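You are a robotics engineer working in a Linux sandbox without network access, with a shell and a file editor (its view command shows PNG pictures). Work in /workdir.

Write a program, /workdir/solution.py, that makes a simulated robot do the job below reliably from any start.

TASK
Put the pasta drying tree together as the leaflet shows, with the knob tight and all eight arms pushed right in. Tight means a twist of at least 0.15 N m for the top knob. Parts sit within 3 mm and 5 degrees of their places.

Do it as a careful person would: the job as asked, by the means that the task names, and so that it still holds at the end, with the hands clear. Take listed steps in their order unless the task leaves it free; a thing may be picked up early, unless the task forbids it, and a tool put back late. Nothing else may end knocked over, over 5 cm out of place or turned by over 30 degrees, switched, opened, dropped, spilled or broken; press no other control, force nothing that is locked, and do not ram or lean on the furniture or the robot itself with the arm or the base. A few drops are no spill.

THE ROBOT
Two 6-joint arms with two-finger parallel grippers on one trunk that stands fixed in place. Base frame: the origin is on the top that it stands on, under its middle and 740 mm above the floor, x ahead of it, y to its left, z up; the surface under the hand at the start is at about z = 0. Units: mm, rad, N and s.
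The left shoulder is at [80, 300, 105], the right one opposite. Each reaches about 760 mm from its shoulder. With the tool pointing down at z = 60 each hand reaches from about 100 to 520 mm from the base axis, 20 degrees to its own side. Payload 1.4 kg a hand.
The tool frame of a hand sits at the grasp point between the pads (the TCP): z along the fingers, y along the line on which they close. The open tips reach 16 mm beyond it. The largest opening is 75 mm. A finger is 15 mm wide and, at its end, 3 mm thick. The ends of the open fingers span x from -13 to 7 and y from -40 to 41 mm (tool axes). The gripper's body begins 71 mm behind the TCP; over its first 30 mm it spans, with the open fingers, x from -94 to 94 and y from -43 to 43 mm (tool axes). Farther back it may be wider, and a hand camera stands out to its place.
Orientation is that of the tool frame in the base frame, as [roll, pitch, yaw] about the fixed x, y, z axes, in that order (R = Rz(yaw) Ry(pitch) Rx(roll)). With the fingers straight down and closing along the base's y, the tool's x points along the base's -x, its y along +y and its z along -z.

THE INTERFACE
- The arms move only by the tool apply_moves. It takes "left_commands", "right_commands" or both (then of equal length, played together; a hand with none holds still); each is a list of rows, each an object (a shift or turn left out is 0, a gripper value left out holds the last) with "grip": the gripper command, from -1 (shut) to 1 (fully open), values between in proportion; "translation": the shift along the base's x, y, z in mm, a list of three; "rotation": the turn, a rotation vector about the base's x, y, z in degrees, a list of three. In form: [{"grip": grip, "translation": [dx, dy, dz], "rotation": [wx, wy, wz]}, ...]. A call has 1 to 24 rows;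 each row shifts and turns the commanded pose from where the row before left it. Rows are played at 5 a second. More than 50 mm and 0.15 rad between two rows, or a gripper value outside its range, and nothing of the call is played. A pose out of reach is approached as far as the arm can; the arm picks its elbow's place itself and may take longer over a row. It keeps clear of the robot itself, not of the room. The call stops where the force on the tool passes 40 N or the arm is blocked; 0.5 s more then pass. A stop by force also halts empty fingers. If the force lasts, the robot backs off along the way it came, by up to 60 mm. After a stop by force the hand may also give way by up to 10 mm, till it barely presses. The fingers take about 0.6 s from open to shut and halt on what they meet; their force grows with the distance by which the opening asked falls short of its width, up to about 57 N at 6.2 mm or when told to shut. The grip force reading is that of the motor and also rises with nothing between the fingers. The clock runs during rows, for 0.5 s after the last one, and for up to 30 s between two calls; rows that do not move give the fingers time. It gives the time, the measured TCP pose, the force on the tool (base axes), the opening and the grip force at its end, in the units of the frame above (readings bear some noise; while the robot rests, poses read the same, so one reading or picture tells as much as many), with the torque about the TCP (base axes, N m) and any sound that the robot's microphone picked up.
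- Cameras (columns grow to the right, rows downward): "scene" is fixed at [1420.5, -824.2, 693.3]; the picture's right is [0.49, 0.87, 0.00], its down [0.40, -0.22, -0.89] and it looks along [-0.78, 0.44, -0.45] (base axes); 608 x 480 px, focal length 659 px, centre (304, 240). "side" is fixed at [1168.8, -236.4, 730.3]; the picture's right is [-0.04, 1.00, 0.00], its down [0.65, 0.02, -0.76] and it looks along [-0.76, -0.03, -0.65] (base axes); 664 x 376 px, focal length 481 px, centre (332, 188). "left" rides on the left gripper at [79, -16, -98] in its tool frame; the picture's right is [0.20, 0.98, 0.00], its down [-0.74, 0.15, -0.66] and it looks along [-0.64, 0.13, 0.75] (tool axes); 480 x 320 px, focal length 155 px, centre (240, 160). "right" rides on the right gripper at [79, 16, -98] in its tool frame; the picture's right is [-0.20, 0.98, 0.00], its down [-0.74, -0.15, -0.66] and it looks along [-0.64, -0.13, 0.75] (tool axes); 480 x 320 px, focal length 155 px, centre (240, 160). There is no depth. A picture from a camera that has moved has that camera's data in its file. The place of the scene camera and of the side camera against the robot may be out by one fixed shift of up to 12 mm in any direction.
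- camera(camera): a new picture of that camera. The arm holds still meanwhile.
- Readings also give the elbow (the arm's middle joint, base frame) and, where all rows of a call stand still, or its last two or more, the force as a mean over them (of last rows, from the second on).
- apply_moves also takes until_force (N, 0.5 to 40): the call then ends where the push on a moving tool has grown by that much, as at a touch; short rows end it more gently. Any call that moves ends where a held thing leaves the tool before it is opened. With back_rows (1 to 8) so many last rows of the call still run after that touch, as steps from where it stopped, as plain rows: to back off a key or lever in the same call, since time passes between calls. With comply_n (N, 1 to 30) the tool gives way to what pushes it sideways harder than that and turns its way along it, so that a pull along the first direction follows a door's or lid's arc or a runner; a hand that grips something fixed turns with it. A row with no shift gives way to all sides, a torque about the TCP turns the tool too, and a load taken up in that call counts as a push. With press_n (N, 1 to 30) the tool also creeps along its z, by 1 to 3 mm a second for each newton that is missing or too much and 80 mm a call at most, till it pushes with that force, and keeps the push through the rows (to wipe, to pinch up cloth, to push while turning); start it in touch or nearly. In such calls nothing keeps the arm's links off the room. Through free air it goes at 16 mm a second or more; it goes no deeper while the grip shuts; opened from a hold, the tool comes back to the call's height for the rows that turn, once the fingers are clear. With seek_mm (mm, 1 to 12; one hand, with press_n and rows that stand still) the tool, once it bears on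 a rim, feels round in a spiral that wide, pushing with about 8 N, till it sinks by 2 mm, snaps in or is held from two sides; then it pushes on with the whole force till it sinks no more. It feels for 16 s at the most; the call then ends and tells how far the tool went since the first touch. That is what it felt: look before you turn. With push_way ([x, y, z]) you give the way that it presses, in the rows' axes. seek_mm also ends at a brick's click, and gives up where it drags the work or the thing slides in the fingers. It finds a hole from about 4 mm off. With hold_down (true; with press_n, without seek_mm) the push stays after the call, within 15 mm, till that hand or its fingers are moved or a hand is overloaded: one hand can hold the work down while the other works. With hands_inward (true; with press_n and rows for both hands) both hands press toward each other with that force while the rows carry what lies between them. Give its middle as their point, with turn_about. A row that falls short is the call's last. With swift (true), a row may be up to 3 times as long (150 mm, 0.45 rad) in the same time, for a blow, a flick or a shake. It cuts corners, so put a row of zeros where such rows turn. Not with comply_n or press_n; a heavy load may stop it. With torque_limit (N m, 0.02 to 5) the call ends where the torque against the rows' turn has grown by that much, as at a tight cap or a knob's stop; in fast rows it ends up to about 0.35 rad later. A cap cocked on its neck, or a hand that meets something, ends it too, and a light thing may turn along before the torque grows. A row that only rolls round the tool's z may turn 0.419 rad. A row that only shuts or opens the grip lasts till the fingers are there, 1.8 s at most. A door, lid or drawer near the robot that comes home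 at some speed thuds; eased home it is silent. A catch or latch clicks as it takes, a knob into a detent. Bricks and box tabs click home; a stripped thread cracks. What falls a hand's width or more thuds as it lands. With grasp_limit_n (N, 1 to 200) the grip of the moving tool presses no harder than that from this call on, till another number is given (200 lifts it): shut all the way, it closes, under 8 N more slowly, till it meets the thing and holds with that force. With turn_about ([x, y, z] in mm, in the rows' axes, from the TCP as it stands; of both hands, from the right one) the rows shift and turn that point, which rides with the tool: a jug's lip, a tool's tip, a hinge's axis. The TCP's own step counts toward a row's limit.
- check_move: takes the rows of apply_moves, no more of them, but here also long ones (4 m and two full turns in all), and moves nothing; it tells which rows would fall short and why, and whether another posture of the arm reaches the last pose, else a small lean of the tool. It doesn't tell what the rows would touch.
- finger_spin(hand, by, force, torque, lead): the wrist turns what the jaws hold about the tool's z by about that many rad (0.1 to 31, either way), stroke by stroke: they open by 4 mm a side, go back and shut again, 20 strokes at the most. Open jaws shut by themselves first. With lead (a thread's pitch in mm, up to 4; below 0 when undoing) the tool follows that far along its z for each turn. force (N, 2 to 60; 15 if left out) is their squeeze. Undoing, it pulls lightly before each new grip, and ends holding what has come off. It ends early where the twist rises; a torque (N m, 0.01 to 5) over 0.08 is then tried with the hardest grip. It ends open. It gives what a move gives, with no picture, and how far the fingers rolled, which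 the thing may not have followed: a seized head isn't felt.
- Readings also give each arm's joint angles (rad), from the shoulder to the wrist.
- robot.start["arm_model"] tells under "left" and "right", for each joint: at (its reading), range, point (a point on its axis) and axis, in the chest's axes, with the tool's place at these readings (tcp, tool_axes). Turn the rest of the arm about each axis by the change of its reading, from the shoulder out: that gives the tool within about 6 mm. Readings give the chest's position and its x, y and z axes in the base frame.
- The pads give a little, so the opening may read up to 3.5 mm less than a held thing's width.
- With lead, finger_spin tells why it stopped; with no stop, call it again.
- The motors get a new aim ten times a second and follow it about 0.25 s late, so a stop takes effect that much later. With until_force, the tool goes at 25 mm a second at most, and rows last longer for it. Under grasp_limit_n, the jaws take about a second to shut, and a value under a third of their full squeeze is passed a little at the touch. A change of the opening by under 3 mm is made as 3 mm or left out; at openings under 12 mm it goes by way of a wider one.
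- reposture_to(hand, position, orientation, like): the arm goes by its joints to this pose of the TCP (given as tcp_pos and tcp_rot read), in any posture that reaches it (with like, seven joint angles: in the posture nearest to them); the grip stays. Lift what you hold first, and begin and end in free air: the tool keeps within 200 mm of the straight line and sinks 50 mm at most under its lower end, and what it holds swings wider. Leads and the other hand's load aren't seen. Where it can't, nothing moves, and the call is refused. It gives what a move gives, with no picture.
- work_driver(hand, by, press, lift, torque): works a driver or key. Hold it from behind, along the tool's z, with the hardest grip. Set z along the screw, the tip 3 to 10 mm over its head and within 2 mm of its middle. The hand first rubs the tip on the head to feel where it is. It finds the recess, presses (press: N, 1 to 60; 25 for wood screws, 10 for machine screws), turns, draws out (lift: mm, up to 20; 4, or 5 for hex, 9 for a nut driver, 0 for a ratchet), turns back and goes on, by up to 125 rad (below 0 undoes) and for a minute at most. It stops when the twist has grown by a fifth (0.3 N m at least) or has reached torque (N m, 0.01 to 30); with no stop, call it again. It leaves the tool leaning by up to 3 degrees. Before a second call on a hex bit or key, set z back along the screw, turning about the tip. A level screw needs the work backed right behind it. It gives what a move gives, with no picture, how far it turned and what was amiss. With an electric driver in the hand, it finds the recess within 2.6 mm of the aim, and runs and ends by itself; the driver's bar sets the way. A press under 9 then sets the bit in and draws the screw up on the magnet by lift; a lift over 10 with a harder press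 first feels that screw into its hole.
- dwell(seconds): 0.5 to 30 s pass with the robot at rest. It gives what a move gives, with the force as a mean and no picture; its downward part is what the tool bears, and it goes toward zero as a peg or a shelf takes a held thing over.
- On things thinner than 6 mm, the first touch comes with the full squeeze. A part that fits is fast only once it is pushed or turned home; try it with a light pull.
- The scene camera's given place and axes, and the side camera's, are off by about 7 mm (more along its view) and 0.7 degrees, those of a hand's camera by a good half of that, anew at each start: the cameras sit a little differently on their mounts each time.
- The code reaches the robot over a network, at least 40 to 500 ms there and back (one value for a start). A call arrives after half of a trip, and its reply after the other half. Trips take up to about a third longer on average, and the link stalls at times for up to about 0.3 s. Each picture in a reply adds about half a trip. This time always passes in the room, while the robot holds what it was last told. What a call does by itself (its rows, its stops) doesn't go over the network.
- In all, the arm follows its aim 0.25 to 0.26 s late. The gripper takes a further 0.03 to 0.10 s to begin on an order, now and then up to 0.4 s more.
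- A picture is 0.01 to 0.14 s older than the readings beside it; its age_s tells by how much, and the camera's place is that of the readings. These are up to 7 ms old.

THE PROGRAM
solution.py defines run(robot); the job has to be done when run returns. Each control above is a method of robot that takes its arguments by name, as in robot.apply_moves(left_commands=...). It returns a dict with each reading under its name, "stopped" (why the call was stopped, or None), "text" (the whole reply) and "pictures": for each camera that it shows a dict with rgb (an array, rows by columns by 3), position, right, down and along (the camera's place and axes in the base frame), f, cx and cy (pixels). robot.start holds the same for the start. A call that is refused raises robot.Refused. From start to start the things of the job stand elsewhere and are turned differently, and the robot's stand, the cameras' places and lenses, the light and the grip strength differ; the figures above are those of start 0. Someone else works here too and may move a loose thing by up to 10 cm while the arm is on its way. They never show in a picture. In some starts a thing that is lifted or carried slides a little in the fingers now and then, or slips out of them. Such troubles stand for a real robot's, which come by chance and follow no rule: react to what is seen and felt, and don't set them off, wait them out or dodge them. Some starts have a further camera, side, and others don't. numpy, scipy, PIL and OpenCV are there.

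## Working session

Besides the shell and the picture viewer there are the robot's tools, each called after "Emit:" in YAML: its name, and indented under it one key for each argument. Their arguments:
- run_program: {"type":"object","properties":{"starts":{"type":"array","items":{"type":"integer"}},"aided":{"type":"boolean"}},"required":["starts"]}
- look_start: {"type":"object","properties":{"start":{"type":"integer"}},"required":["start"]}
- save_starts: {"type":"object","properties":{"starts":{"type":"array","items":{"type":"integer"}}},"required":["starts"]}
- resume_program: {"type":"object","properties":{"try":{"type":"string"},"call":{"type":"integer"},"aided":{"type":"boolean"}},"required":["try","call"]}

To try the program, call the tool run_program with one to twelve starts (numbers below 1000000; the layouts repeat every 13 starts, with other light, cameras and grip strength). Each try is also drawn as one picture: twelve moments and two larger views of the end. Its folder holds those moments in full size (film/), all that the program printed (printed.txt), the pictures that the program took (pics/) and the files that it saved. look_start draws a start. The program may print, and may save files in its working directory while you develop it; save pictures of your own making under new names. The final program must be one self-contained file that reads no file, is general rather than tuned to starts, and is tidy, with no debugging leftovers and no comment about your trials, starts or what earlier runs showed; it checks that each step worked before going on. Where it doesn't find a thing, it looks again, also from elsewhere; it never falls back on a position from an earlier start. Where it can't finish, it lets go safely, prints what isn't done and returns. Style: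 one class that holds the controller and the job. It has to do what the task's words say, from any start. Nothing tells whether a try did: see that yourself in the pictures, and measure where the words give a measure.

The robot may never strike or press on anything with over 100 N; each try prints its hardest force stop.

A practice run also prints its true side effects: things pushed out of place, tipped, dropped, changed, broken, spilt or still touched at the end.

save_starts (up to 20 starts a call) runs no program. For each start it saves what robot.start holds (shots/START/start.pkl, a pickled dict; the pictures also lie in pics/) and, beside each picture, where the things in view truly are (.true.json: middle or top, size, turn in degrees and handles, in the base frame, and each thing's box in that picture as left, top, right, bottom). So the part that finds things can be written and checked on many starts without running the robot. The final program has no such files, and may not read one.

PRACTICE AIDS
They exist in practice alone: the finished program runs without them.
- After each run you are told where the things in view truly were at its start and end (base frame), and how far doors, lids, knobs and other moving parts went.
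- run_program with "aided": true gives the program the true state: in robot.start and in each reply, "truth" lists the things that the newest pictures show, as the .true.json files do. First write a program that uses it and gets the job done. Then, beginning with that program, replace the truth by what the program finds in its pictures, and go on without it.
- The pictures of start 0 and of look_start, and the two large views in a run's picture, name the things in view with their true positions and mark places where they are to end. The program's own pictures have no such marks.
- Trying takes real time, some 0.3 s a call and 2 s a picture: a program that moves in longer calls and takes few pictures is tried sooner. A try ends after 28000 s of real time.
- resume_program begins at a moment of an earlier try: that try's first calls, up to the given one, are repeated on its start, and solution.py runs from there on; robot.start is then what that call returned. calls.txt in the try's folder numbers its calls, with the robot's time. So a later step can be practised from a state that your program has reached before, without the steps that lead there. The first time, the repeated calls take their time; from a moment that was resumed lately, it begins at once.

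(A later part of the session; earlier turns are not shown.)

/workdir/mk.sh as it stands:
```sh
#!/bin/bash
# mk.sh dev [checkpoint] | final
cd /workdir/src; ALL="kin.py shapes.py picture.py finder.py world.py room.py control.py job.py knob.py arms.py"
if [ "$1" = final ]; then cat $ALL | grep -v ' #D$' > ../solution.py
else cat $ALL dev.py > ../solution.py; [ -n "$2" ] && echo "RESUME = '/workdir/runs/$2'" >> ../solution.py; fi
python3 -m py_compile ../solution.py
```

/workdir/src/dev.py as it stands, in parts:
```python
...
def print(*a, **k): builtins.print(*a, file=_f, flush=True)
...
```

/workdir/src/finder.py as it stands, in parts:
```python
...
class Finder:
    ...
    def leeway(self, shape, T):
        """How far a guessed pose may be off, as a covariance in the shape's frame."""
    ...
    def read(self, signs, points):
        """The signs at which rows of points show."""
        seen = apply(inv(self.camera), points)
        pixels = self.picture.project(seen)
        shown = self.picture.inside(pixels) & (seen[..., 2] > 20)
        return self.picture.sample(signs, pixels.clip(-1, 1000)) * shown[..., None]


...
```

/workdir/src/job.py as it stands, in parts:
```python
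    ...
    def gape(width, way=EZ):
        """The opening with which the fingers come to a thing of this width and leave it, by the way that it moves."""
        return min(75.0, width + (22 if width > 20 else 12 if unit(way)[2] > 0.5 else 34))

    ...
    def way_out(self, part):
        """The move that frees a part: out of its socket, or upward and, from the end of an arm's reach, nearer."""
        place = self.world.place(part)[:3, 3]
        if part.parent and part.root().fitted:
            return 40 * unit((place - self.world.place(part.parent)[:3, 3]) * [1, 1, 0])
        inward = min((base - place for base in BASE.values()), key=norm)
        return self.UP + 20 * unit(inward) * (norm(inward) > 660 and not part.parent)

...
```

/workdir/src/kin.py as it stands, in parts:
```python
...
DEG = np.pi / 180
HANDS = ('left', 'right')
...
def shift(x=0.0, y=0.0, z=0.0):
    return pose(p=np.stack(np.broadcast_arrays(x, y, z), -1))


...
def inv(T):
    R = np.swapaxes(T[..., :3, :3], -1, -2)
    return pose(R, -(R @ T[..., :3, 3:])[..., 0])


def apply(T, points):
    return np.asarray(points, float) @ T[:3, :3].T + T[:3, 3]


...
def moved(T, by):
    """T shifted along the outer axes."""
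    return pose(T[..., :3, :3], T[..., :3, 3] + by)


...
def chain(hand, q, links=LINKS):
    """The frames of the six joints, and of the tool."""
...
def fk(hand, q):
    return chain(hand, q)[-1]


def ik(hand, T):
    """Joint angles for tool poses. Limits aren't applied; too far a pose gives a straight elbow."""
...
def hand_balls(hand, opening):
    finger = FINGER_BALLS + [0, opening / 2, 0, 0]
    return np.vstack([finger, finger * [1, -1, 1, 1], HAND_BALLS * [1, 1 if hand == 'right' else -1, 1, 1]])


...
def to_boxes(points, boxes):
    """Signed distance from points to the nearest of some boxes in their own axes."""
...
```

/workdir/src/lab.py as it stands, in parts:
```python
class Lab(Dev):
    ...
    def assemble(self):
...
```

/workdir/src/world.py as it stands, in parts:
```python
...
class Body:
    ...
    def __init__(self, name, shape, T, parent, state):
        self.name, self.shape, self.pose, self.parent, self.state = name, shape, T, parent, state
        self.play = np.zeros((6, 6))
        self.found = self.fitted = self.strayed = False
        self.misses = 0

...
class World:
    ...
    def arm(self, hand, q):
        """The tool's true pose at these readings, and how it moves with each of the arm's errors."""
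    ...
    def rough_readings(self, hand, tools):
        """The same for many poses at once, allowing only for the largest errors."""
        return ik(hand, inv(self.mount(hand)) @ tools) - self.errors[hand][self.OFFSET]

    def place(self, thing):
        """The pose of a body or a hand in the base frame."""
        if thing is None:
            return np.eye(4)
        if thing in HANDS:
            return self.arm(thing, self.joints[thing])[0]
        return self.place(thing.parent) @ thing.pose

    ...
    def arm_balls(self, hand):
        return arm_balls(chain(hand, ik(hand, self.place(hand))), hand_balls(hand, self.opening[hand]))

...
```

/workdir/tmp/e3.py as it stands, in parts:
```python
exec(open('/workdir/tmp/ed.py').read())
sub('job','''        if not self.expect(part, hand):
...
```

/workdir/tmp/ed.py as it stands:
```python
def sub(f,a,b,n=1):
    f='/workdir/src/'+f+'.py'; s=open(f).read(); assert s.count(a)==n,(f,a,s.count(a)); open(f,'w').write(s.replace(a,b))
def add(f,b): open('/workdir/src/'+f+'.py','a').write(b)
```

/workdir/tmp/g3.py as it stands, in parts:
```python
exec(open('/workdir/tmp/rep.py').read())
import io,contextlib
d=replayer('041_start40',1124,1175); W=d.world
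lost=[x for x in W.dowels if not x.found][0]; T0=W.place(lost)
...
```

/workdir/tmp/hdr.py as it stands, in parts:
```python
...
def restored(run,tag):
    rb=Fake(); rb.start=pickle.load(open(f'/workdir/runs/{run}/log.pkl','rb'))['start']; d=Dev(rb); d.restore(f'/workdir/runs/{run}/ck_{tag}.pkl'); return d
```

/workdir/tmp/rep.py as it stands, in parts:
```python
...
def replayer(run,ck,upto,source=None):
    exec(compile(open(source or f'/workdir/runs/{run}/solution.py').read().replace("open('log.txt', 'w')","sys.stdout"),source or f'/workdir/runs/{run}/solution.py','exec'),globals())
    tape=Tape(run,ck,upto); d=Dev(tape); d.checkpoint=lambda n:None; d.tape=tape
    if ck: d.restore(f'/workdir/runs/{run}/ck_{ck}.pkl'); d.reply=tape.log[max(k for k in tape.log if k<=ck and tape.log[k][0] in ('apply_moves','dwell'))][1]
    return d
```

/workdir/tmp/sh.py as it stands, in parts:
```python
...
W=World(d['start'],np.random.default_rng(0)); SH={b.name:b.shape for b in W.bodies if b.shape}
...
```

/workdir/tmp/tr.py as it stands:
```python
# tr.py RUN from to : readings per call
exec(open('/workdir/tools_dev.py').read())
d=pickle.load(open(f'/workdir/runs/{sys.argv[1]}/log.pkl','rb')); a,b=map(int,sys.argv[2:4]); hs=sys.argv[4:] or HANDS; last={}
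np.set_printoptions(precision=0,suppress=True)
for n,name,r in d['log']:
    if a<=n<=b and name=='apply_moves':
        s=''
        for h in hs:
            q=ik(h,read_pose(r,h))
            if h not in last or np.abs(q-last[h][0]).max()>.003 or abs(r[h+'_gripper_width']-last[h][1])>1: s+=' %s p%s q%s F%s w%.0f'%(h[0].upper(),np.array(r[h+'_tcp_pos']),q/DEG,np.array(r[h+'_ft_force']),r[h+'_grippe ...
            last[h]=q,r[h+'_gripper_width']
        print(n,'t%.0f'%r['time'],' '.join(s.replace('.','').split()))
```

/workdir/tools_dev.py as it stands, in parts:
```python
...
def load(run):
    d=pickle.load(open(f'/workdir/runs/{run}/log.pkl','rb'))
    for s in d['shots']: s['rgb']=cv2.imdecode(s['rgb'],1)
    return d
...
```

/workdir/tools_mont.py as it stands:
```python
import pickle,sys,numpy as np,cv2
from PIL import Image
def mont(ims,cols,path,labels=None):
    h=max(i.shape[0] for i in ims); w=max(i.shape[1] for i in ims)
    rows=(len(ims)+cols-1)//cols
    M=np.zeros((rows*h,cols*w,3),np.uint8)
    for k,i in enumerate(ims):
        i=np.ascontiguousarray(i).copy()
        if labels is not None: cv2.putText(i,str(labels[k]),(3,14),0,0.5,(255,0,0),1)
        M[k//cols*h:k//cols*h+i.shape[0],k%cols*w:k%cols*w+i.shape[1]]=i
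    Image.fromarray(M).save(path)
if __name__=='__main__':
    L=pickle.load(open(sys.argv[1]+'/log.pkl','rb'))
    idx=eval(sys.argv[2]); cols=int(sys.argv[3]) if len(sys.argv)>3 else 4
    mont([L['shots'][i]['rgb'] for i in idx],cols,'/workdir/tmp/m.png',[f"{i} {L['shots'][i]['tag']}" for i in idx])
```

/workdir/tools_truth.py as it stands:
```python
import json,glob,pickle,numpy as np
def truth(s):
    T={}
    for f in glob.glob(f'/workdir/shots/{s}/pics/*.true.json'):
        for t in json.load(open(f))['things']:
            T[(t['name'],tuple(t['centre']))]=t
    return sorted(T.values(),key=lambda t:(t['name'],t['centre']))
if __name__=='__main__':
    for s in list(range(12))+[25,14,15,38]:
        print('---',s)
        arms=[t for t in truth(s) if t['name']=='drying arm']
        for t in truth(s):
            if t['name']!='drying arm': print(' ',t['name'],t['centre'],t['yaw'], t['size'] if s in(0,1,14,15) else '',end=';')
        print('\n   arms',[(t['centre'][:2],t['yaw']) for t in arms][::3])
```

View /workdir/tmp/m.png

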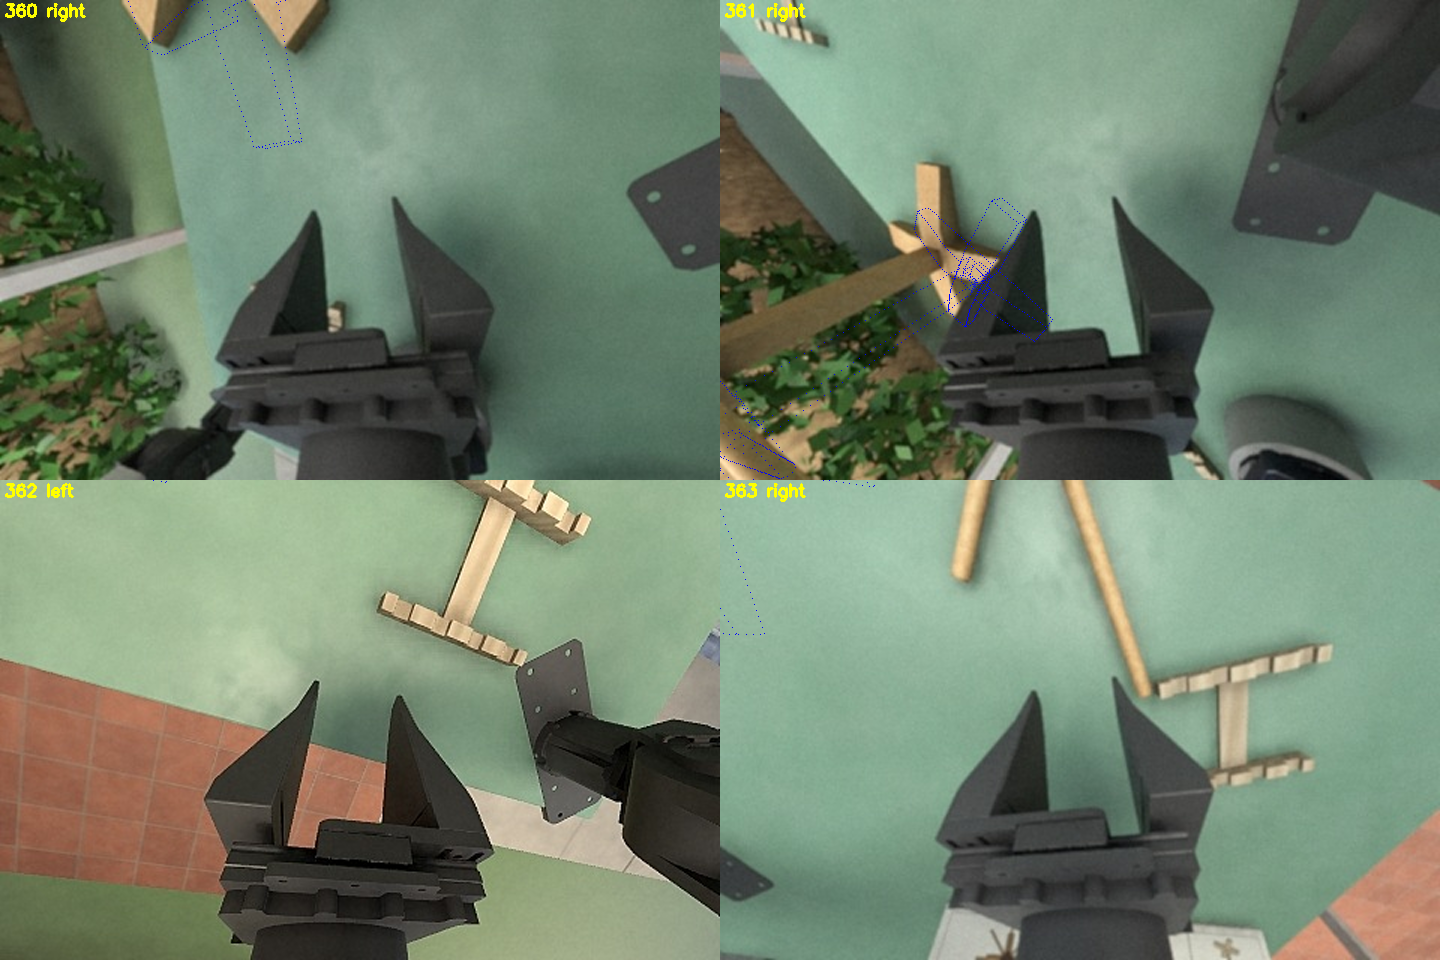

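```bash
cd /workdir && K=1 C=3 ./py tmp/sh.py 041_start40 345 346 347 348 349 350 351 352 353 354 355 356 357 358 359 | sed 's/np.float64//g'; cat > tmp/g4.py <<'EOF'
exec(open('/workdir/tmp/rep.py').read())
d=replayer('041_start40',1124,1167); W=d.world
lost=[x for x in W.dowels if not x.found][0]; T0=W.place(lost)
P=[]; op=d.play
def play(hand,c,vetted=True):
    P.append((d.robot.n,hand,c,[(p.name,p.shape,W.place(p)) for p in W.parts],W.opening[hand],W.joints[hand].copy())); return op(hand,c,vetted)
d.play=play; d.say=lambda *a:None
try: d.assemble()
except Stop as e: print(e)
np.set_printoptions(precision=0,suppress=True)
for n,hand,c,scene,o,q0 in P:
    q=np.array([ik(hand,W.arm(hand,x)[0]) for x in c])
    cen,rad=arm_balls(chain(hand,q),hand_balls(hand,o))
    tree=[(nm,s,T) for nm,s,T in scene if nm!='rack']+[('LOST',lost.shape,T0)]
    D=np.array([to_boxes(apply(inv(T),cen.reshape(-1,3)),s.boxes).reshape(len(q),-1)-rad for nm,s,T in tree])
    k,i,b=np.unravel_index(D.argmin(),D.shape)
    print(n,hand,len(c),'row',i,tree[k][0],tree[k][2][:3,3],'ball',b,cen[i,b],'d %.0f'%D[k,i,b])
EOF
./py tmp/g4.py
```

```text
345 right call 1130 lower foot((0.86), 237) upper foot((0.63), 291)
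346 right call 1132 lower foot((0.21), 353) upper foot((0.03), 249) post((0.83), 65)
347 right call 1134 lower foot((0.15), 585) upper foot((0.09), 265) post((0.67), 103)
348 right call 1136 lower foot((0.11), 303) upper foot((0.12), 367) post((0.33), 387)
349 right call 1138 lower foot((0.13), 556) upper foot((0.21), 320) post((0.58), 131)
350 right call 1140 lower foot((0.17), 328) upper foot((0.11), 386) post((0.34), 35)
351 right call 1142 lower foot((0.08), 232) upper foot((0.1), 326) post((0.56), 77)
352 right call 1144 lower foot((0.27), 308) upper foot((0.09), 285)
353 right call 1146 lower foot((0.2), 429) upper foot((0.7), 429) post((0.1), 197)
354 right call 1148 lower foot((0.08), 394) upper foot((0.07), 333) post((0.06), 49)
355 right call 1152 upper foot((0.0), 144)
356 right call 1155 lower foot((0.03), 356) upper foot((0.13), 412) post((0.23), 138)
357 right call 1158
358 right call 1161
359 right call 1164 lower foot((0.22), 305) upper foot((0.13), 289) post((0.35), 393)
(1168, 'check_move', 'check_move')
1128 right 12 row 7 LOST [ 324. -171.  222.] ball 60 [ 285. -231.  221.] d -15
1130 right 9 row 1 LOST [ 324. -171.  222.] ball 61 [ 297. -215.  219.] d -14
1132 right 11 row 3 LOST [ 324. -171.  222.] ball 63 [ 325. -173.  218.] d -23
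1134 right 12 row 0 LOST [ 324. -171.  222.] ball 60 [ 283. -228.  214.] d -13
1136 right 9 row 4 LOST [ 324. -171.  222.] ball 63 [ 305. -220.  203.] d -7
1138 right 9 row 0 LOST [ 324. -171.  222.] ball 63 [ 318. -219.  226.] d -3
1140 right 14 row 2 dowel [ 398. -187.  278.] ball 63 [ 384. -201.  233.] d 20
1142 right 11 row 8 dowel [ 398. -187.  278.] ball 72 [ 387. -334.  301.] d 15
1144 right 18 row 11 LOST [ 324. -171.  222.] ball 63 [ 319. -183.  208.] d -12
1146 right 12 row 2 LOST [ 324. -171.  222.] ball 63 [ 339. -165.  225.] d -16
1148 right 32 row 23 dowel [293. -39. 221.] ball 43 [185. -28. 236.] d 33
1152 right 12 row 9 dowel [293. -39. 221.] ball 77 [163.  21. 210.] d 21
1155 right 13 row 0 dowel [293. -39. 221.] ball 77 [159.  12. 215.] d 22
1158 right 7 row 4 dowel [ 281. -109.  277.] ball 76 [ 131. -108.  275.] d 26
1161 right 12 row 0 dowel [ 281. -109.  277.] ball 76 [ 129. -103.  285.] d 29
1164 right 10 row 7 dowel [ 281. -109.  277.] ball 63 [ 178. -130.  201.] d 49
1167 right 11 row 8 dowel [ 281. -109.  277.] ball 75 [ 124. -118.  303.] d 28
```

View /workdir/tmp/m.png

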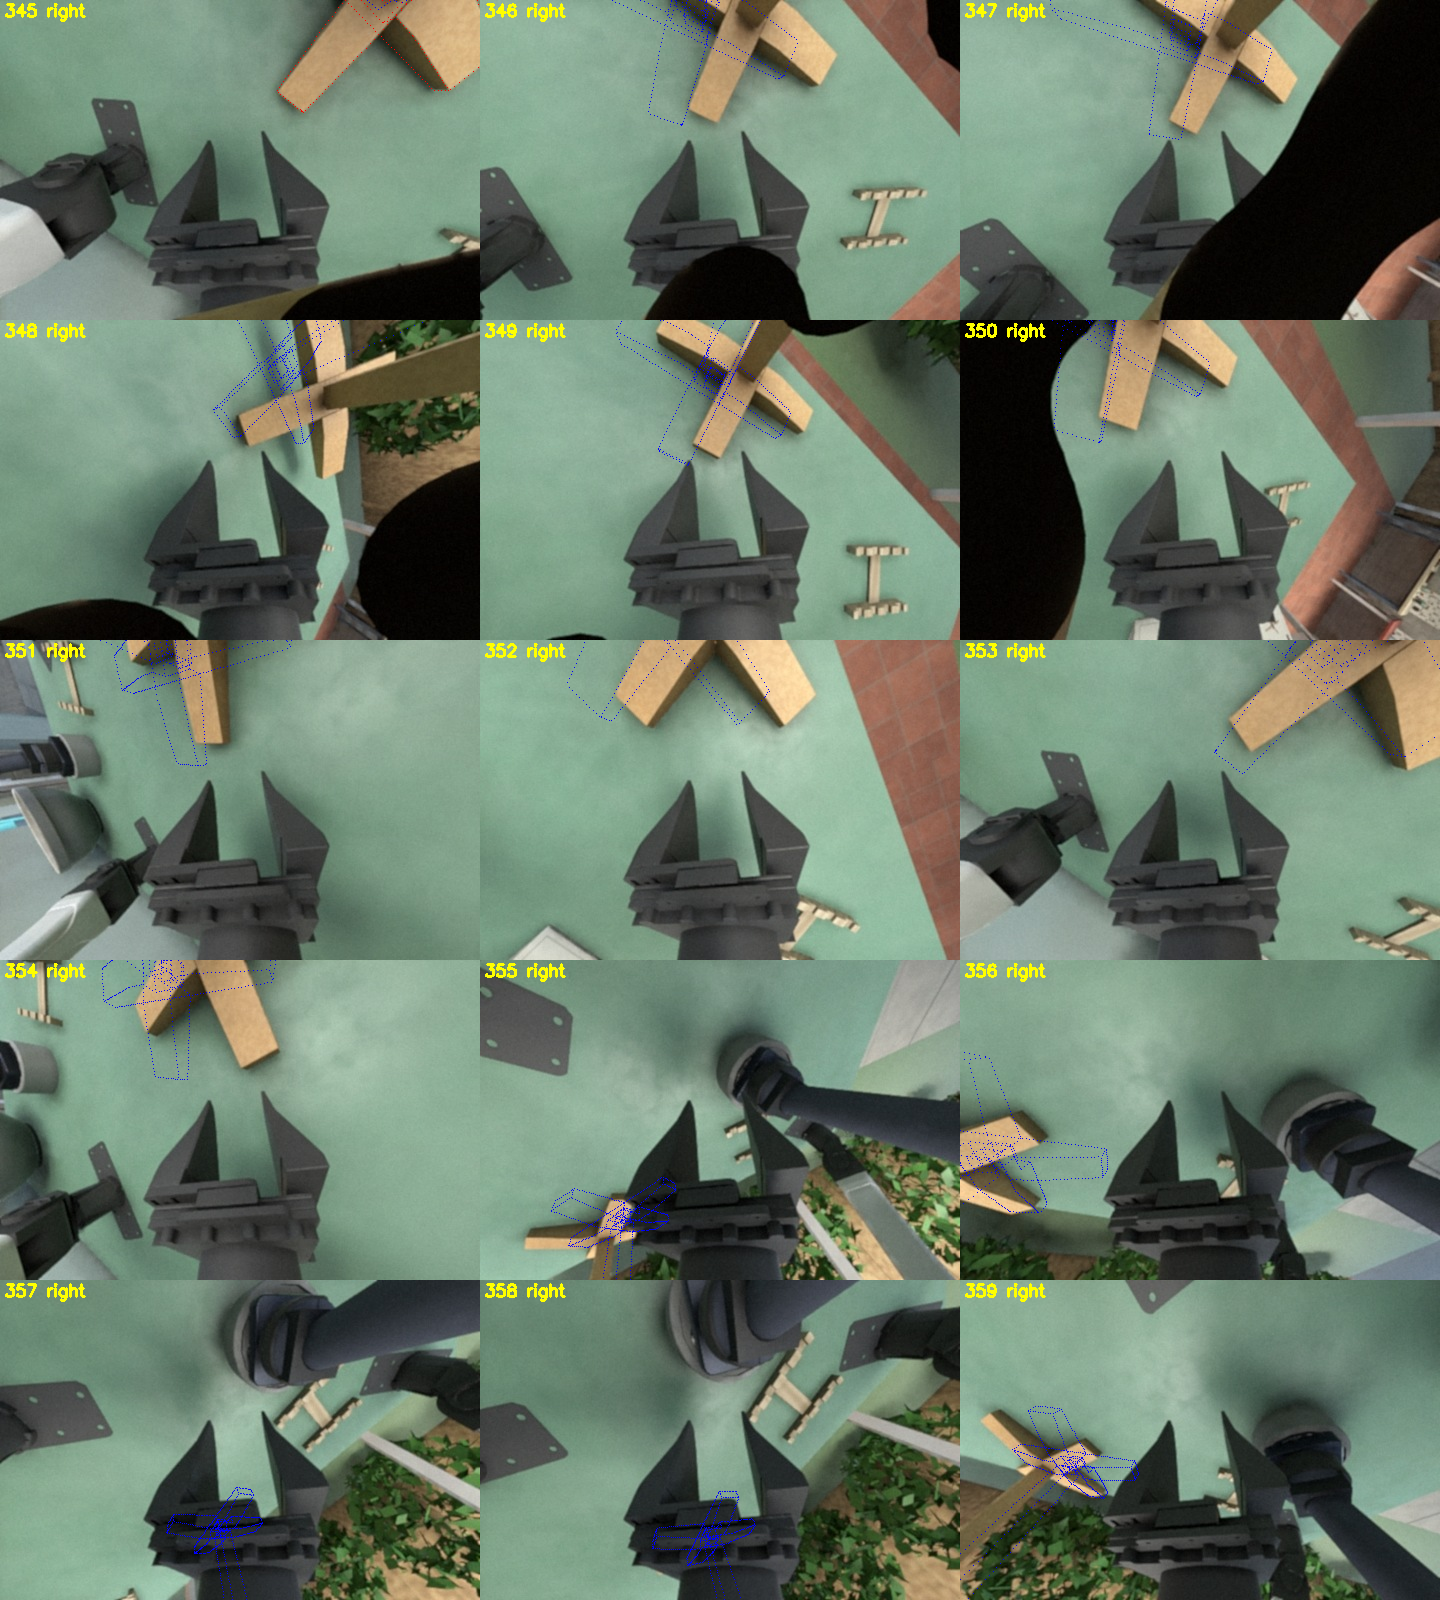

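```bash
cd /workdir; sed -n '/STEP fit the collar 1/,$p' runs/041_start45/log.txt | cut -c1-220 | head -30; ./py tmp/tr.py 041_start45 225 250; sed -n '232,246p' runs/041_start45/calls.txt | tr '\n' ';'
```

```text
[223 #72 t=438] STEP fit the collar 1
[223 #72 t=438] FETCH collar direct 16.8 right detour 16.1 (4.4, 'right', array([ 466.38, -261.11,    0.  ]))
[223 #72 t=438] TAKE right collar [ -1.46   1.46  22.73  63.51 153.32  -8.36] [ 92.11  35.12  80.79  54.97 -12.16 -52.69]
[231 #73 t=480] hover [ 0.1   0.06 -0.01 -0.   -0.04 -0.01] [0.33 0.37 0.45 0.2  0.2  2.09]
[236 #74 t=484] at grasp [-0.65 -0.51 -0.72  0.35 -0.09 -0.15]
[240 #75 t=489] lifted 34.8 [-0.58 -0.11 -0.58  0.06 -0.99 -0.01] [0.4  0.44 0.49 0.37 0.41 0.54]
  | 243 apply_moves stopped in row 10 (right hand): the held thing left the tool; the commanded pose is now the measured one ['heard: thud, thud, thud', 'stopped in row 10 (right hand): the held thing left the tool; the 
[243 #75 t=499] FAILURE the collar slipped out of the fingers
[243 #75 t=499] STEP fit the collar 2
[255 #83 t=514] SEARCH collar [ 498.54 -193.56    0.  ] False
[265 #88 t=536] TRACE collar False 4 False
[265 #88 t=536] SEARCH collar [ 400. -100.    0.] False
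[267 #89 t=544] SEARCH collar [ 400. -300.    0.] False
[269 #90 t=548] SEARCH collar [ 600. -300.    0.] False
[271 #91 t=552] SEARCH collar [ 200. -100.    0.] False
[273 #92 t=557] SEARCH collar [ 200. -300.    0.] False
[275 #93 t=561] SEARCH collar [ 400. -500.    0.] False
[277 #94 t=566] SEARCH collar [ 600. -500.    0.] False
[280 #95 t=575] SEARCH collar [200. 100.   0.] False
[282 #96 t=579] SEARCH collar [ 800. -500.    0.] False
[284 #97 t=583] SEARCH collar [   0. -100.    0.] False
[288 #98 t=597] SEARCH collar [ 600. -700.    0.] False
[293 #99 t=612] SEARCH collar [  0. 100.   0.] False
[295 #100 t=616] SEARCH collar [-200. -300.    0.] False
[295 #100 t=616] FAILURE the collar isn't to be found
[295 #100 t=616] STEP fit the collar 3
[307 #108 t=630] SEARCH collar [ 498.54 -193.56    0.  ] False
[318 #113 t=655] TRACE collar False 4 (array([ 613.81, -349.42,   42.97]), array([-0.43,  0.68,  0.59]))
[318 #113 t=655] FETCH collar direct 32.2 right detour 12.1 (3.1, 'right', array([ 379.64, -484.01,   17.9 ]))
[318 #113 t=655] TAKE right collar [ -3.76   6.51  12.26  36.47  63.17 -52.09] [ 6.56 47.83 65.39 37.35 50.4  51.41]
225 t470 L p[408 570 252] q[ 38 11 72 53 -1 -12] F[-3 -3 -4] w75 R p[ 294 -148 256] q[ 9 -22 106 59 -53 -44] F[ 2 -0 -1] w58
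226 t472 L p[294 622 252] q[54 15 60 73 -1 -2] F[-3 -5 -5] w75
228 t479 R p[ 57 116 85] q[ 89 30 75 66 -15 -53] F[ 0 -0 2] w58
230 t480 L p[294 623 252] q[54 15 60 73 -1 -2] F[-3 -3 -5] w75 R p[ 56 114 81] q[ 90 30 75 67 -14 -53] F[ 1 -1 0] w58
233 t482 R p[ 48 118 51] q[ 91 32 79 60 -14 -52] F[ 2 -0 2] w58
235 t484 R p[ 41 122 27] q[ 92 34 82 56 -14 -51] F[ 1 -1 2] w58
237 t487 R p[ 41 122 26] q[ 92 34 82 56 -14 -50] F[0 0 4] w35
239 t489 R p[ 42 124 67] q[ 92 33 74 64 -14 -51] F[ 0 -0 -3] w35
242 t496 L p[294 624 253] q[54 15 60 73 -1 -2] F[-3 -3 -4] w75 R p[498 7 174] q[ 35 26 72 35 -6 -21] F[0 1 1] w35
243 t499 R p[ 489 -196 84] q[13 27 81 50 -3 -8] F[0 0 0] w0
245 t505 L p[350 346 378] q[ 9 -12 66 72 -0 -1] F[1 1 2] w75
246 t508 R p[ 327 -424 380] q[-25 -12 66 73 -0 2] F[-0 1 -3] w0
247 t514 R p[ 327 -424 380] q[-25 -12 66 72 -0 2] F[-1 1 -4] w0
232 480.5 s check_move;233 482.4 s apply_moves;234 482.5 s check_move;235 484.2 s apply_moves;236 484.4 s camera;237 486.7 s apply_moves;238 487.0 s check_move;239 489.0 s apply_moves;240 489.2 s camera;241 490.3 s check_move;242 495.8 s apply_moves;243 499.3 s apply_moves;244 501.0 s dwell;245 504.6 s apply_moves;246 508.5 s apply_moves;
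```

```bash
cd /workdir && cat > tmp/sl.py <<'EOF'
exec(open('/workdir/tools_dev.py').read())
import glob,re,os
np.set_printoptions(precision=0,suppress=True)
tot=0
for run in sorted(glob.glob('/workdir/runs/03[4-9]_*')+glob.glob('/workdir/runs/04[1-9]_*')):
    if not os.path.exists(run+'/log.txt') or '037_' in run: continue
    L=open(run+'/log.txt').read().split('\n'); tot+=1
    for i,l in enumerate(L):
        if 'slipped out' in l and 'FAILURE' in l:
            n=int(l[1:].split()[0]); d=pickle.load(open(run+'/log.pkl','rb')); log={k:r for k,nm,r in d['log'] if nm=='apply_moves'}
            lift=[x for x in L[:i] if 'lifted' in x or 'TAKE' in x][-2:]; hand='left' if ' left ' in [x for x in L[:i] if 'TAKE' in x][-1] else 'right'
            k0=int(lift[-1][1:].split()[0]); ks=[k for k in log if k0-1<=k<=n]
            nxt=[x for x in L[i:] if 'TAKE' in x or 'event' in x and 'found' in x][:1]
            print(run[-11:],l.split('the ')[1][:11],'lift t',lift[-1].split()[2],'slip',l.split()[2],L[i-1][:75].split('apply_moves')[-1][:22],'thud' if 'thud' in L[i-1] else '', [log[k][hand+'_tcp_pos'] for k in ks][-4:],'\n      ',nxt and nxt[0][:120])
print(tot)
EOF
./py tmp/sl.py | sed 's/\.[0-9]//g'
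```

```text
034_start10 post slippe lift t t=204] slip t=208]  stopped in row 7 (rig  [[509, -323, 56], [462, -271, 100]] 
       [101 #37 t=223]    event scene found post 03 False [ 4827 -3012   14.  ]
/034_start8 upper foot  lift t t=139] slip t=142]  stopped in row 10 (ri  [[144, -1, 64], [264, -85, 80]] 
       [79 #28 t=158]    event scene found upper foot 01 False [ 2207 -1132   15.  ]
039_start32 upper foot  lift t t=103] slip t=115]  stopped in row 6 (rig  [[197, -32, 48], [198, -29, 25], [198, -29, 24], [199, -30, 68]] 
       [61 #22 t=132]    event scene found upper foot 05 False [1748 -597  15.  ]
039_start33 dark hub sl lift t t=941] slip t=948]  stopped in row 7 (rig  [[638, -487, 46], [637, -487, 46], [619, -319, 168]] 
       []
041_start40 lower foot  lift t t=101] slip t=105]  stopped in row 9 (rig  [[418, -176, 58], [379, -141, 61]] 
       [48 #18 t=123]    event scene found lower foot 08 False [ 4343 -1611   15.  ]
041_start45 collar slip lift t t=489] slip t=499]  stopped in row 10 (ri thud [[41, 124, 66], [498, 6, 174], [488, -196, 84]] 
       [318 #113 t=655] TAKE right collar [ -36   61  126  367  637 -529] [ 66 473 659 375 50  511]
041_start48 upper foot  lift t t=106] slip t=126]  stopped in row 7 (rig  [[255, -36, 25], [255, -39, 23], [255, -39, 23], [255, -40, 67]] 
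       [62 #23 t=143]    event side found upper foot 08 False [2293 -414  15.  ]
44
```

```bash
cd /workdir && python3 - <<'EOF'
exec(open('tmp/ed.py').read())
sub('world',"self.found = self.fitted = self.strayed = False","self.found = self.fitted = self.strayed = self.haunts = False")
EOF
git -C /workdir status >/dev/null 2>&1; cat tmp/k1.py; cat tmp/hdr.py; sed -n '/STEP fit the collar 1/,$p' runs/041_start38/log.txt | cut -c1-200 | grep -v "eased\|centred\|looked" | head -40; sed -n '/^def hub_shape/,/^def collar_shape/p' src/shapes.py; sed -n '/def grasp/,/^def /p' src/shapes.py | head -70
```

```text
import sys
name=sys.argv[2]; s=int(sys.argv[1]); sys.argv=['x']
exec(open('/workdir/tmp/fake.py').read().split("if __name__")[0])
d=surveyed(s); d.out=[]; W=d.world; R=d.room; part=W.part[name]
import os
if os.environ.get('CLEAR'): R.set_heights(R.heights*(norm(R.cells-[-60,60])>float(os.environ['CLEAR'])))
print('place',W.place(part)[:3,3], W.place(part)[:3,2], 'wall',R.wall)
poses,widths,costs,_=part.shape.grasps
tools=(W.place(part)@part.shape.symmetries[:,None]@poses)
wid=np.tile(widths,len(tools)); tools=tools.reshape(-1,4,4)
for hand in HANDS:
    way=d.way_out(part)
    q=ik(hand,np.array([tools,tools@shift(z=-58),moved(tools,way)]))
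    lee=leeway(W.rough_readings(hand,fk(hand,q))).min(0)/DEG
    ok=lee>3
    print(hand,len(tools),'reachable',ok.sum())
    if not ok.any():
        print('best leeway',np.nanmax(lee)); continue
    rooms=np.min([R.rooms(hand,st[ok],hand_balls(hand,d.gape(34)),R.scene([part])) for st in q],0)
    o=np.argsort(-rooms.min(1))[:8]
    for i in o: print(rooms[i].round(1), (q[0][ok][i]/DEG).round(), lee[ok][i].round(), wid[ok][i], tools[ok][i][:3,2].round(2))
exec(open('/workdir/tools_dev.py').read())
src=open('/workdir/solution.py').read().replace("open('log.txt', 'w')","sys.stdout"); exec(compile(src,'/workdir/solution.py','exec'))
class Fake: Refused=Exception
def offline(run):
    L=load(run); rb=Fake(); rb.start=L['start']; d=Dev(rb); d.cheat(); W=d.world
    for c in ('scene','side'): p=W.develop(c,rb.start['pictures'][c]); W.see(c,p); d.room.note(c,p)
    for sh in L['shots'][:12]: p=replay(W,sh); W.see(sh['cam'],p); d.room.note(sh['cam'],p)
    d.room.remap(); return d
def restored(run,tag):
    rb=Fake(); rb.start=pickle.load(open(f'/workdir/runs/{run}/log.pkl','rb'))['start']; d=Dev(rb); d.restore(f'/workdir/runs/{run}/ck_{tag}.pkl'); return d
[174 #59 t=338] STEP fit the collar 1
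[174 #59 t=338] FETCH collar direct inf left detour 13.9 (5.7, 'left', array([ 212.01, -138.37,   17.9 ]))
[174 #59 t=338] TAKE left collar [  6.13  -0.    20.14 163.15  -0.   -76.08] [-78.21  29.12 104.96  -4.13  -2.58  -2.55]
[178 #60 t=354] hover [ 0.04  0.19 -0.08  0.06 -0.02  0.04] [0.72 0.56 0.58 0.26 0.19 2.14]
[183 #61 t=359] at grasp [ 0.19  2.86 -1.87 -0.27  0.09 -0.05]
[189 #62 t=369] lifted 33.9 [-1.37 -0.06 -1.63  0.01  0.17  0.01] [0.78 0.36 0.59 0.43 1.17 0.53]
[198 #63 t=384] put collar [ 0.56  0.49 -0.48  0.39 -0.09  0.1 ]
  | 200 apply_moves None ["left hand out of reach, approached as far as the arm can: row 1 (row 1: the arm would meet the robot's body; short by 7.0 mm and 0.017 rad)"]
  | 201 apply_moves None ["left hand out of reach, approached as far as the arm can: row 1 (row 1: the arm would meet the robot's body; short by 22.0 mm and 0.035 rad)"]
  | 202 apply_moves None ["left hand out of reach, approached as far as the arm can: row 1 (row 1: the arm would meet the robot's body; short by 22.0 mm and 0.035 rad)"]
[203 #64 t=388] FETCH collar direct 3.3 right detour inf None
[203 #64 t=388] TAKE right collar [  4.    -0.    15.    -0.   -90.01   0.  ] [ 41.87  -1.1  129.9   51.21  -0.01  47.1 ]
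  | 205 check_move None ["left hand would fall short: row 1 (row 1: the arm would meet the robot's body; short by 18.0 mm and 0.07 rad; another posture of the arm reaches the last pose)"]
  | 206 check_move None ["left hand would fall short: row 1 (row 1: the arm would meet the robot's body; short by 27.0 mm and 0.052 rad; another posture of the arm reaches the last pose)"]
[206 #64 t=390] FAILURE there is no free way for the right arm
[206 #64 t=390] STEP fit the collar 2
[214 #66 t=420]    event side nudged pale hub (0.54, 116) (0.83, 117) [ 3.97  2.82  0.07 -0.48  0.03 -0.21]
[216 #68 t=420] FETCH collar direct 3.5 right detour inf None
[216 #68 t=420] TAKE right collar [   7.52   -0.     17.74 -147.46    0.    103.25] [ 78.2  -14.33 146.54  45.43  19.85 -96.91]
[221 #69 t=435] hover [ 0.18  0.29  0.1   0.06 -0.01 -0.17] [0.67 0.35 0.36 0.46 0.15 0.16]
[226 #70 t=440] at grasp [ 0.57 -0.62 -0.26  0.11  0.41  0.18]
[230 #71 t=445] lifted 35.1 [ 0.95 -0.04 -1.01  0.04  0.12 -0.09] [0.69 0.27 0.34 0.39 0.41 0.53]
[237 #74 t=458] MATE collar ['right', 'left'] [ 4.87  3.33 76.41] [  8.28 -12.9  110.62  22.06 -47.45 -22.77]
[259 #80 t=499] SEATED collar 0 [-1.05  0.68  1.09  0.02  0.57 -0.24] []
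[259 #80 t=499] STEP fit the dark hub 1
[259 #80 t=499] FETCH dark hub direct inf left detour inf (inf, 'left', array([244.53, -40.4 ,  29.  ]))
[268 #84 t=545] FETCH dark hub direct inf left detour inf (inf, 'left', array([157.45, -69.96,  29.  ]))
[278 #88 t=597] FETCH dark hub direct inf left detour inf (inf, 'left', array([ 498.88, -319.93,   29.  ]))
[288 #92 t=649] FETCH dark hub direct inf left detour inf (inf, 'left', array([ 476.39, -317.85,    0.  ]))
[298 #96 t=701] FAILURE there is no way to grasp the dark hub
[298 #96 t=701] STEP fit the dark hub 2
[303 #98 t=713]    event side nudged upper foot (0.57, 136) (0.9, 142) [ 1.77  2.64 -0.02  0.01  0.01  1.08]
[303 #98 t=713]    event side nudged pale hub (0.6, 105) (0.87, 104) [ 1.85 -1.16  0.01  0.13 -0.08 -1.39]
[305 #100 t=713] FETCH dark hub direct inf left detour inf (inf, 'left', array([ 543.87, -291.14,    0.  ]))
[315 #104 t=766] FETCH dark hub direct inf left detour inf (inf, 'left', array([ 520.09, -258.75,   29.  ]))
[325 #108 t=821] FETCH dark hub direct inf left detour inf (inf, 'left', array([ 384.72, -331.03,    0.  ]))
[335 #112 t=875] FETCH dark hub direct inf left detour inf (inf, 'left', array([ 595.5 , -279.45,   29.  ]))
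[345 #116 t=927] FAILURE there is no way to grasp the dark hub
[345 #116 t=927] STEP fit the dark hub 3
[352 #120 t=937] FETCH dark hub direct inf left detour inf (inf, 'left', array([ 435.83, -323.05,    0.  ]))
def hub_shape(colour, turn):
    """A hub in the frame of its faces; its square hole is turned against them."""
    s = Shape(colour, 0.5, np.vstack([rz(circle(4)), shift(z=26) @ rx(np.pi) @ rz(circle(4))]))
    s.bar(29, 0, 26)
    s.solids.clear()
    for T in rz(circle(4)):
        s.solid((-29, -29, 0), (29, 29, 26), [(-(rz(turn) @ T)[:3, 0], -7.3)])
        s.rim(T @ shift(28.3, 0, 13) @ ry(np.pi / 2), 6.5, (0, 1), (-1, 0))
    s.square(shift(z=26) @ rz(turn), 7.3, hole=True)
    s.square(rx(np.pi) @ rz(turn), 7.3, hole=True)
    s.pinch(58, [((x, 0, 13), abs(x) / 20) for x in (-14, 0, 14)])
    brink = [((x, 0, z), 4 + 0.7 * (z - x - 38)) for x in (-20, -23) for z in (18, 21, 24)]
    for skew in (0, -0.1, 0.1, -0.18, 0.18):
        s.pinch(58, brink, depths=(-12,), angles=range(120, 141, 2), skew=skew)
    s.pinch(26, [((-14, 0, 13), 1.0)], rx(np.pi / 2))
    s.rests = SIDES[:2]
    return s.finish()


def collar_shape():
```

```bash
cd /workdir && sed -n 56,135p src/shapes.py; ./mk.sh dev; cat > tmp/k2.py <<'EOF'
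import sys
exec(open('/workdir/tmp/hdr.py').read())
run,ck,name=sys.argv[1:4]
d=restored(run,ck); W=d.world; R=d.room; part=W.part[name]
print('place',W.place(part)[:3,3], W.place(part)[:3,:3].round(2).tolist(), 'wall',R.wall)
for b in W.parts:
    if b.name=='rack': print('rack',W.place(b)[:3,3],np.arctan2(*W.place(b)[1::-1,0])/DEG)
poses,widths,costs,_=part.shape.grasps
tools=(W.place(part)@part.shape.symmetries[:,None]@poses)
wid=np.tile(widths,len(tools)); tools=tools.reshape(-1,4,4)
for hand in HANDS:
    way=d.way_out(part)
    q=ik(hand,np.array([tools,tools@shift(z=-58),moved(tools,way)]))
    lee=leeway(W.rough_readings(hand,fk(hand,q))).min(0)/DEG
    ok=lee>3
    print(hand,len(tools),'reachable',ok.sum())
    if not ok.any():
        print('best leeway',np.nanmax(lee)); continue
    rooms=np.array([R.rooms(hand,st[ok],hand_balls(hand,d.gape(58)),R.scene([part])) for st in q])
    o=np.argsort(-rooms.min((0,2)))[:8]
    for i in o: print(rooms[:,i,0].round(1),rooms[:,i,1].round(1), (q[0][ok][i]/DEG).round(), lee[ok][i].round(), wid[ok][i], tools[ok][i][:3,2].round(2))
EOF
./py tmp/k2.py 041_start38 259 'dark hub'; ls runs/038_start25/ck*; K=1.5 ./py tmp/sh.py 041_start38 81 82 83 84 >/dev/null
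```

```text
        """A turned body, given by (radius, z) from bottom to top."""
        steps = list(zip(profile, profile[1:]))
        normals = [(0, -1)] + [(b[1] - a[1], a[0] - b[0]) for a, b in steps] + [(0, 1)]
        for (r, z), n1, n2 in zip(profile, normals, normals[1:]):
            self.rim(shift(z=z), r, n1, n2)
        for (r0, z0), (r1, z1) in steps:
            self.cones.append((r0, z0, r1, z1))
            slope, r = (r0 - r1) / (z1 - z0), max(r0, r1)
            self.solid((-r, -r, z0), (r, r, z1),
                       [((np.cos(a), np.sin(a), slope), 0.97 * r0 + slope * z0) for a in circle(10)])
        r = max(r for r, _ in profile)
        self.block((-r, -r, profile[0][1]), (r, r, profile[-1][1]))

    def pinch(self, width, places, frame=np.eye(4), depths=(5, 0, -4, -8), angles=range(0, 360, 5), skew=0):
        """Grasps that close along the frame's y axis, coming from angles round it. A place is (point, cost). If the
        fingers come askew, they turn the part square as they close."""
        for point, extra in places:
            for angle, depth in zip(*grid(angles, depths)):
                T, square = pose(p=point) @ rz(np.array([skew, 0])) @ frame @ ry(angle * DEG) @ shift(z=depth)
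                self.grasps.append((T, width, extra + max(0, -depth) ** 2 / 40 + 30 * abs(skew), inv(T) @ square))

    def leaves_room(self, grasp):
        balls = hand_balls('right', grasp[1] + 16)
        return np.min(to_boxes(apply(grasp[0], balls[:, :3]), self.boxes) - balls[:, 3]) > 3

    def finish(self):
        self.edges = np.reshape(self.edges, (-1, 4, 3))
        self.boxes, self.balls = np.reshape(self.boxes, (-1, 2, 3)), np.reshape(self.balls, (-1, 4))
        size = max(len(s) for s in self.solids)
        self.planes = np.array([np.vstack([s] + [s[:1]] * (size - len(s))) for s in self.solids])
        points = np.vstack([self.edges[:, 0], self.balls[:, :3]])
        self.middle = (points.min(0) + points.max(0)) / 2
        ends = [self.edges[:, 0] + k * self.edges[:, 1] for k in (0.5, -0.5)]
        ends = np.vstack(ends) if len(self.edges) else box_corners(self.boxes)
        self.corners = ends[ConvexHull(ends.round(1)).vertices]
        self.radius = norm(points - self.middle).max() + (10 if self.creases else 70)
        self.grasps = [np.array(column) for column in zip(*filter(self.leaves_room, self.grasps))]
        self.rests = [moved(T, -apply(T, self.middle) * [1, 1, 0] - apply(T, points)[:, 2].min() * EZ)
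                      for T in self.rests]
        return self

    def contours(self, eye):
        """Edge points that face the eye: place, step along the edge, and the outward way (zero at a crease)."""
        P, D, N1, N2 = self.edges.transpose(1, 0, 2)
        view = unit(eye - P)
        f1, f2 = np.sum(N1 * view, 1), np.sum(N2 * view, 1)
        front, back = np.maximum(f1, f2), np.minimum(f1, f2)
        sharp = (np.sum(N1 * N2, 1) < 0.6) & self.creases
        keep = (front > 0) & ((back < 0) | (sharp & (back > 0.12)))
        found = [(P[keep], D[keep], ((N1 + N2) * (back < 0)[:, None])[keep])]
        for r0, z0, r1, z1 in self.cones:
            c = (r0 + (r1 - r0) / (z1 - z0) * (eye[2] - z0)) / max(norm(eye[:2]), 1e-6)
            if abs(c) < 1:
                n = max(1, int((z1 - z0) / self.STEP + 0.37))
                share = ((np.arange(n) + 0.5) / n)[:, None]
                for a in np.arctan2(eye[1], eye[0]) + np.arccos(c) * np.array([1, -1]):
                    out = np.array([np.cos(a), np.sin(a), 0])
                    start, run = r0 * out + z0 * EZ, (r1 - r0) * out + (z1 - z0) * EZ
                    found.append((start + share * run, np.tile(run / n, (n, 1)), np.tile(out, (n, 1))))
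        return [np.vstack(part) for part in zip(*found)]

    def contains(self, points, grow=0.0):
        return np.all(np.tensordot(points, self.planes[..., :3], (1, 2)) < self.planes[..., 3] + grow, 2).any(1)

    def probes(self, rng):
        """Some points inside the shape, and some on its edges, measured from its middle."""
        points = rng.uniform(self.corners.min(0), self.corners.max(0), (400, 3))
        return points[self.contains(points)][:90] - self.middle, rng.choice(self.edges[:, 0], 80) - self.middle

    def hides(self, eye, points, grow=-0.3):
        """Which of the points lie behind or inside this shape, seen from the eye."""
        hidden = np.zeros(len(points), bool)
        near = to_segment(self.middle[None], eye[None], points)[:, 0] < self.radius + max(grow, 0)
        if near.any():
            normals = self.planes[..., :3]
            rate = np.tensordot(points[near] - eye, normals, (1, 2))
            t = (self.planes[..., 3] + grow - normals @ eye) / np.where(np.abs(rate) < 1e-9, 1e-9, rate)
            enter = np.where(rate < 0, t, 0).max(2).clip(0)
            leave = np.where(rate >= 0, t, 1).min(2).clip(None, 1)
            hidden[near] = (enter < leave).any(1)
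place [ 750.78 -509.77   -0.16] [[0.99, 0.15, -0.0], [-0.15, 0.99, -0.0], [0.0, 0.0, 1.0]] wall (array([0.7 , 0.71, 0.  ]), -402.87393946605147)
rack [145.52 102.01  -0.02] 162.44223528556
rack [ 658.67 -407.23    0.32] 125.92053588566525
left 11856 reachable 0
best leeway -0.5518738388929909
right 11856 reachable 817
[-10.9  11.2   5.8] [-12.9  -4.1  -7.8] [-18.  62.  51.   7.  -3.  -2.] 31.0 58 [ 0.84 -0.21 -0.5 ]
[-13.8  -3.4   1.7] [-12.   -1.5  -5.8] [-17.  63.  49.   8.   2.   1.] 29.0 58 [ 0.82 -0.28 -0.5 ]
[-13.8  -1.7   1.8] [-11.   -1.1  -5.4] [-17.  62.  51.   7.   2.   1.] 31.0 58 [ 0.82 -0.28 -0.5 ]
[-13.8   9.9   2.9] [-13.1  -4.3  -7.9] [-18.  62.  51.   7.  -3.  -2.] 31.0 58 [ 0.84 -0.21 -0.5 ]
[-10.8   9.5   5.3] [-14.   -4.6  -8.2] [-18.  63.  48.   8.  -3.  -2.] 29.0 58 [ 0.84 -0.21 -0.5 ]
[-14.   -0.9   3.8] [-14.   -2.3  -6.7] [-17.  66.  44.  13.   2.   1.] 24.0 58 [ 0.8  -0.27 -0.53]
[-13.8   8.2   2.3] [-14.1  -4.8  -8.3] [-18.  64.  49.   8.  -3.  -2.] 29.0 58 [ 0.84 -0.21 -0.5 ]
[-14.3  -1.2   4.7] [-11.8  -1.4  -5.8] [-17.  63.  49.   8.   2.   1.] 29.0 58 [ 0.82 -0.28 -0.5 ]
runs/038_start25/ck_1021.pkl
runs/038_start25/ck_217.pkl
runs/038_start25/ck_264.pkl
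runs/038_start25/ck_309.pkl
runs/038_start25/ck_32.pkl
runs/038_start25/ck_430.pkl
runs/038_start25/ck_48.pkl
runs/038_start25/ck_581.pkl
runs/038_start25/ck_614.pkl
runs/038_start25/ck_669.pkl
runs/038_start25/ck_711.pkl
runs/038_start25/ck_768.pkl
runs/038_start25/ck_817.pkl
runs/038_start25/ck_869.pkl
runs/038_start25/ck_92.pkl
runs/038_start25/ck_925.pkl
runs/038_start25/ck_976.pkl
```

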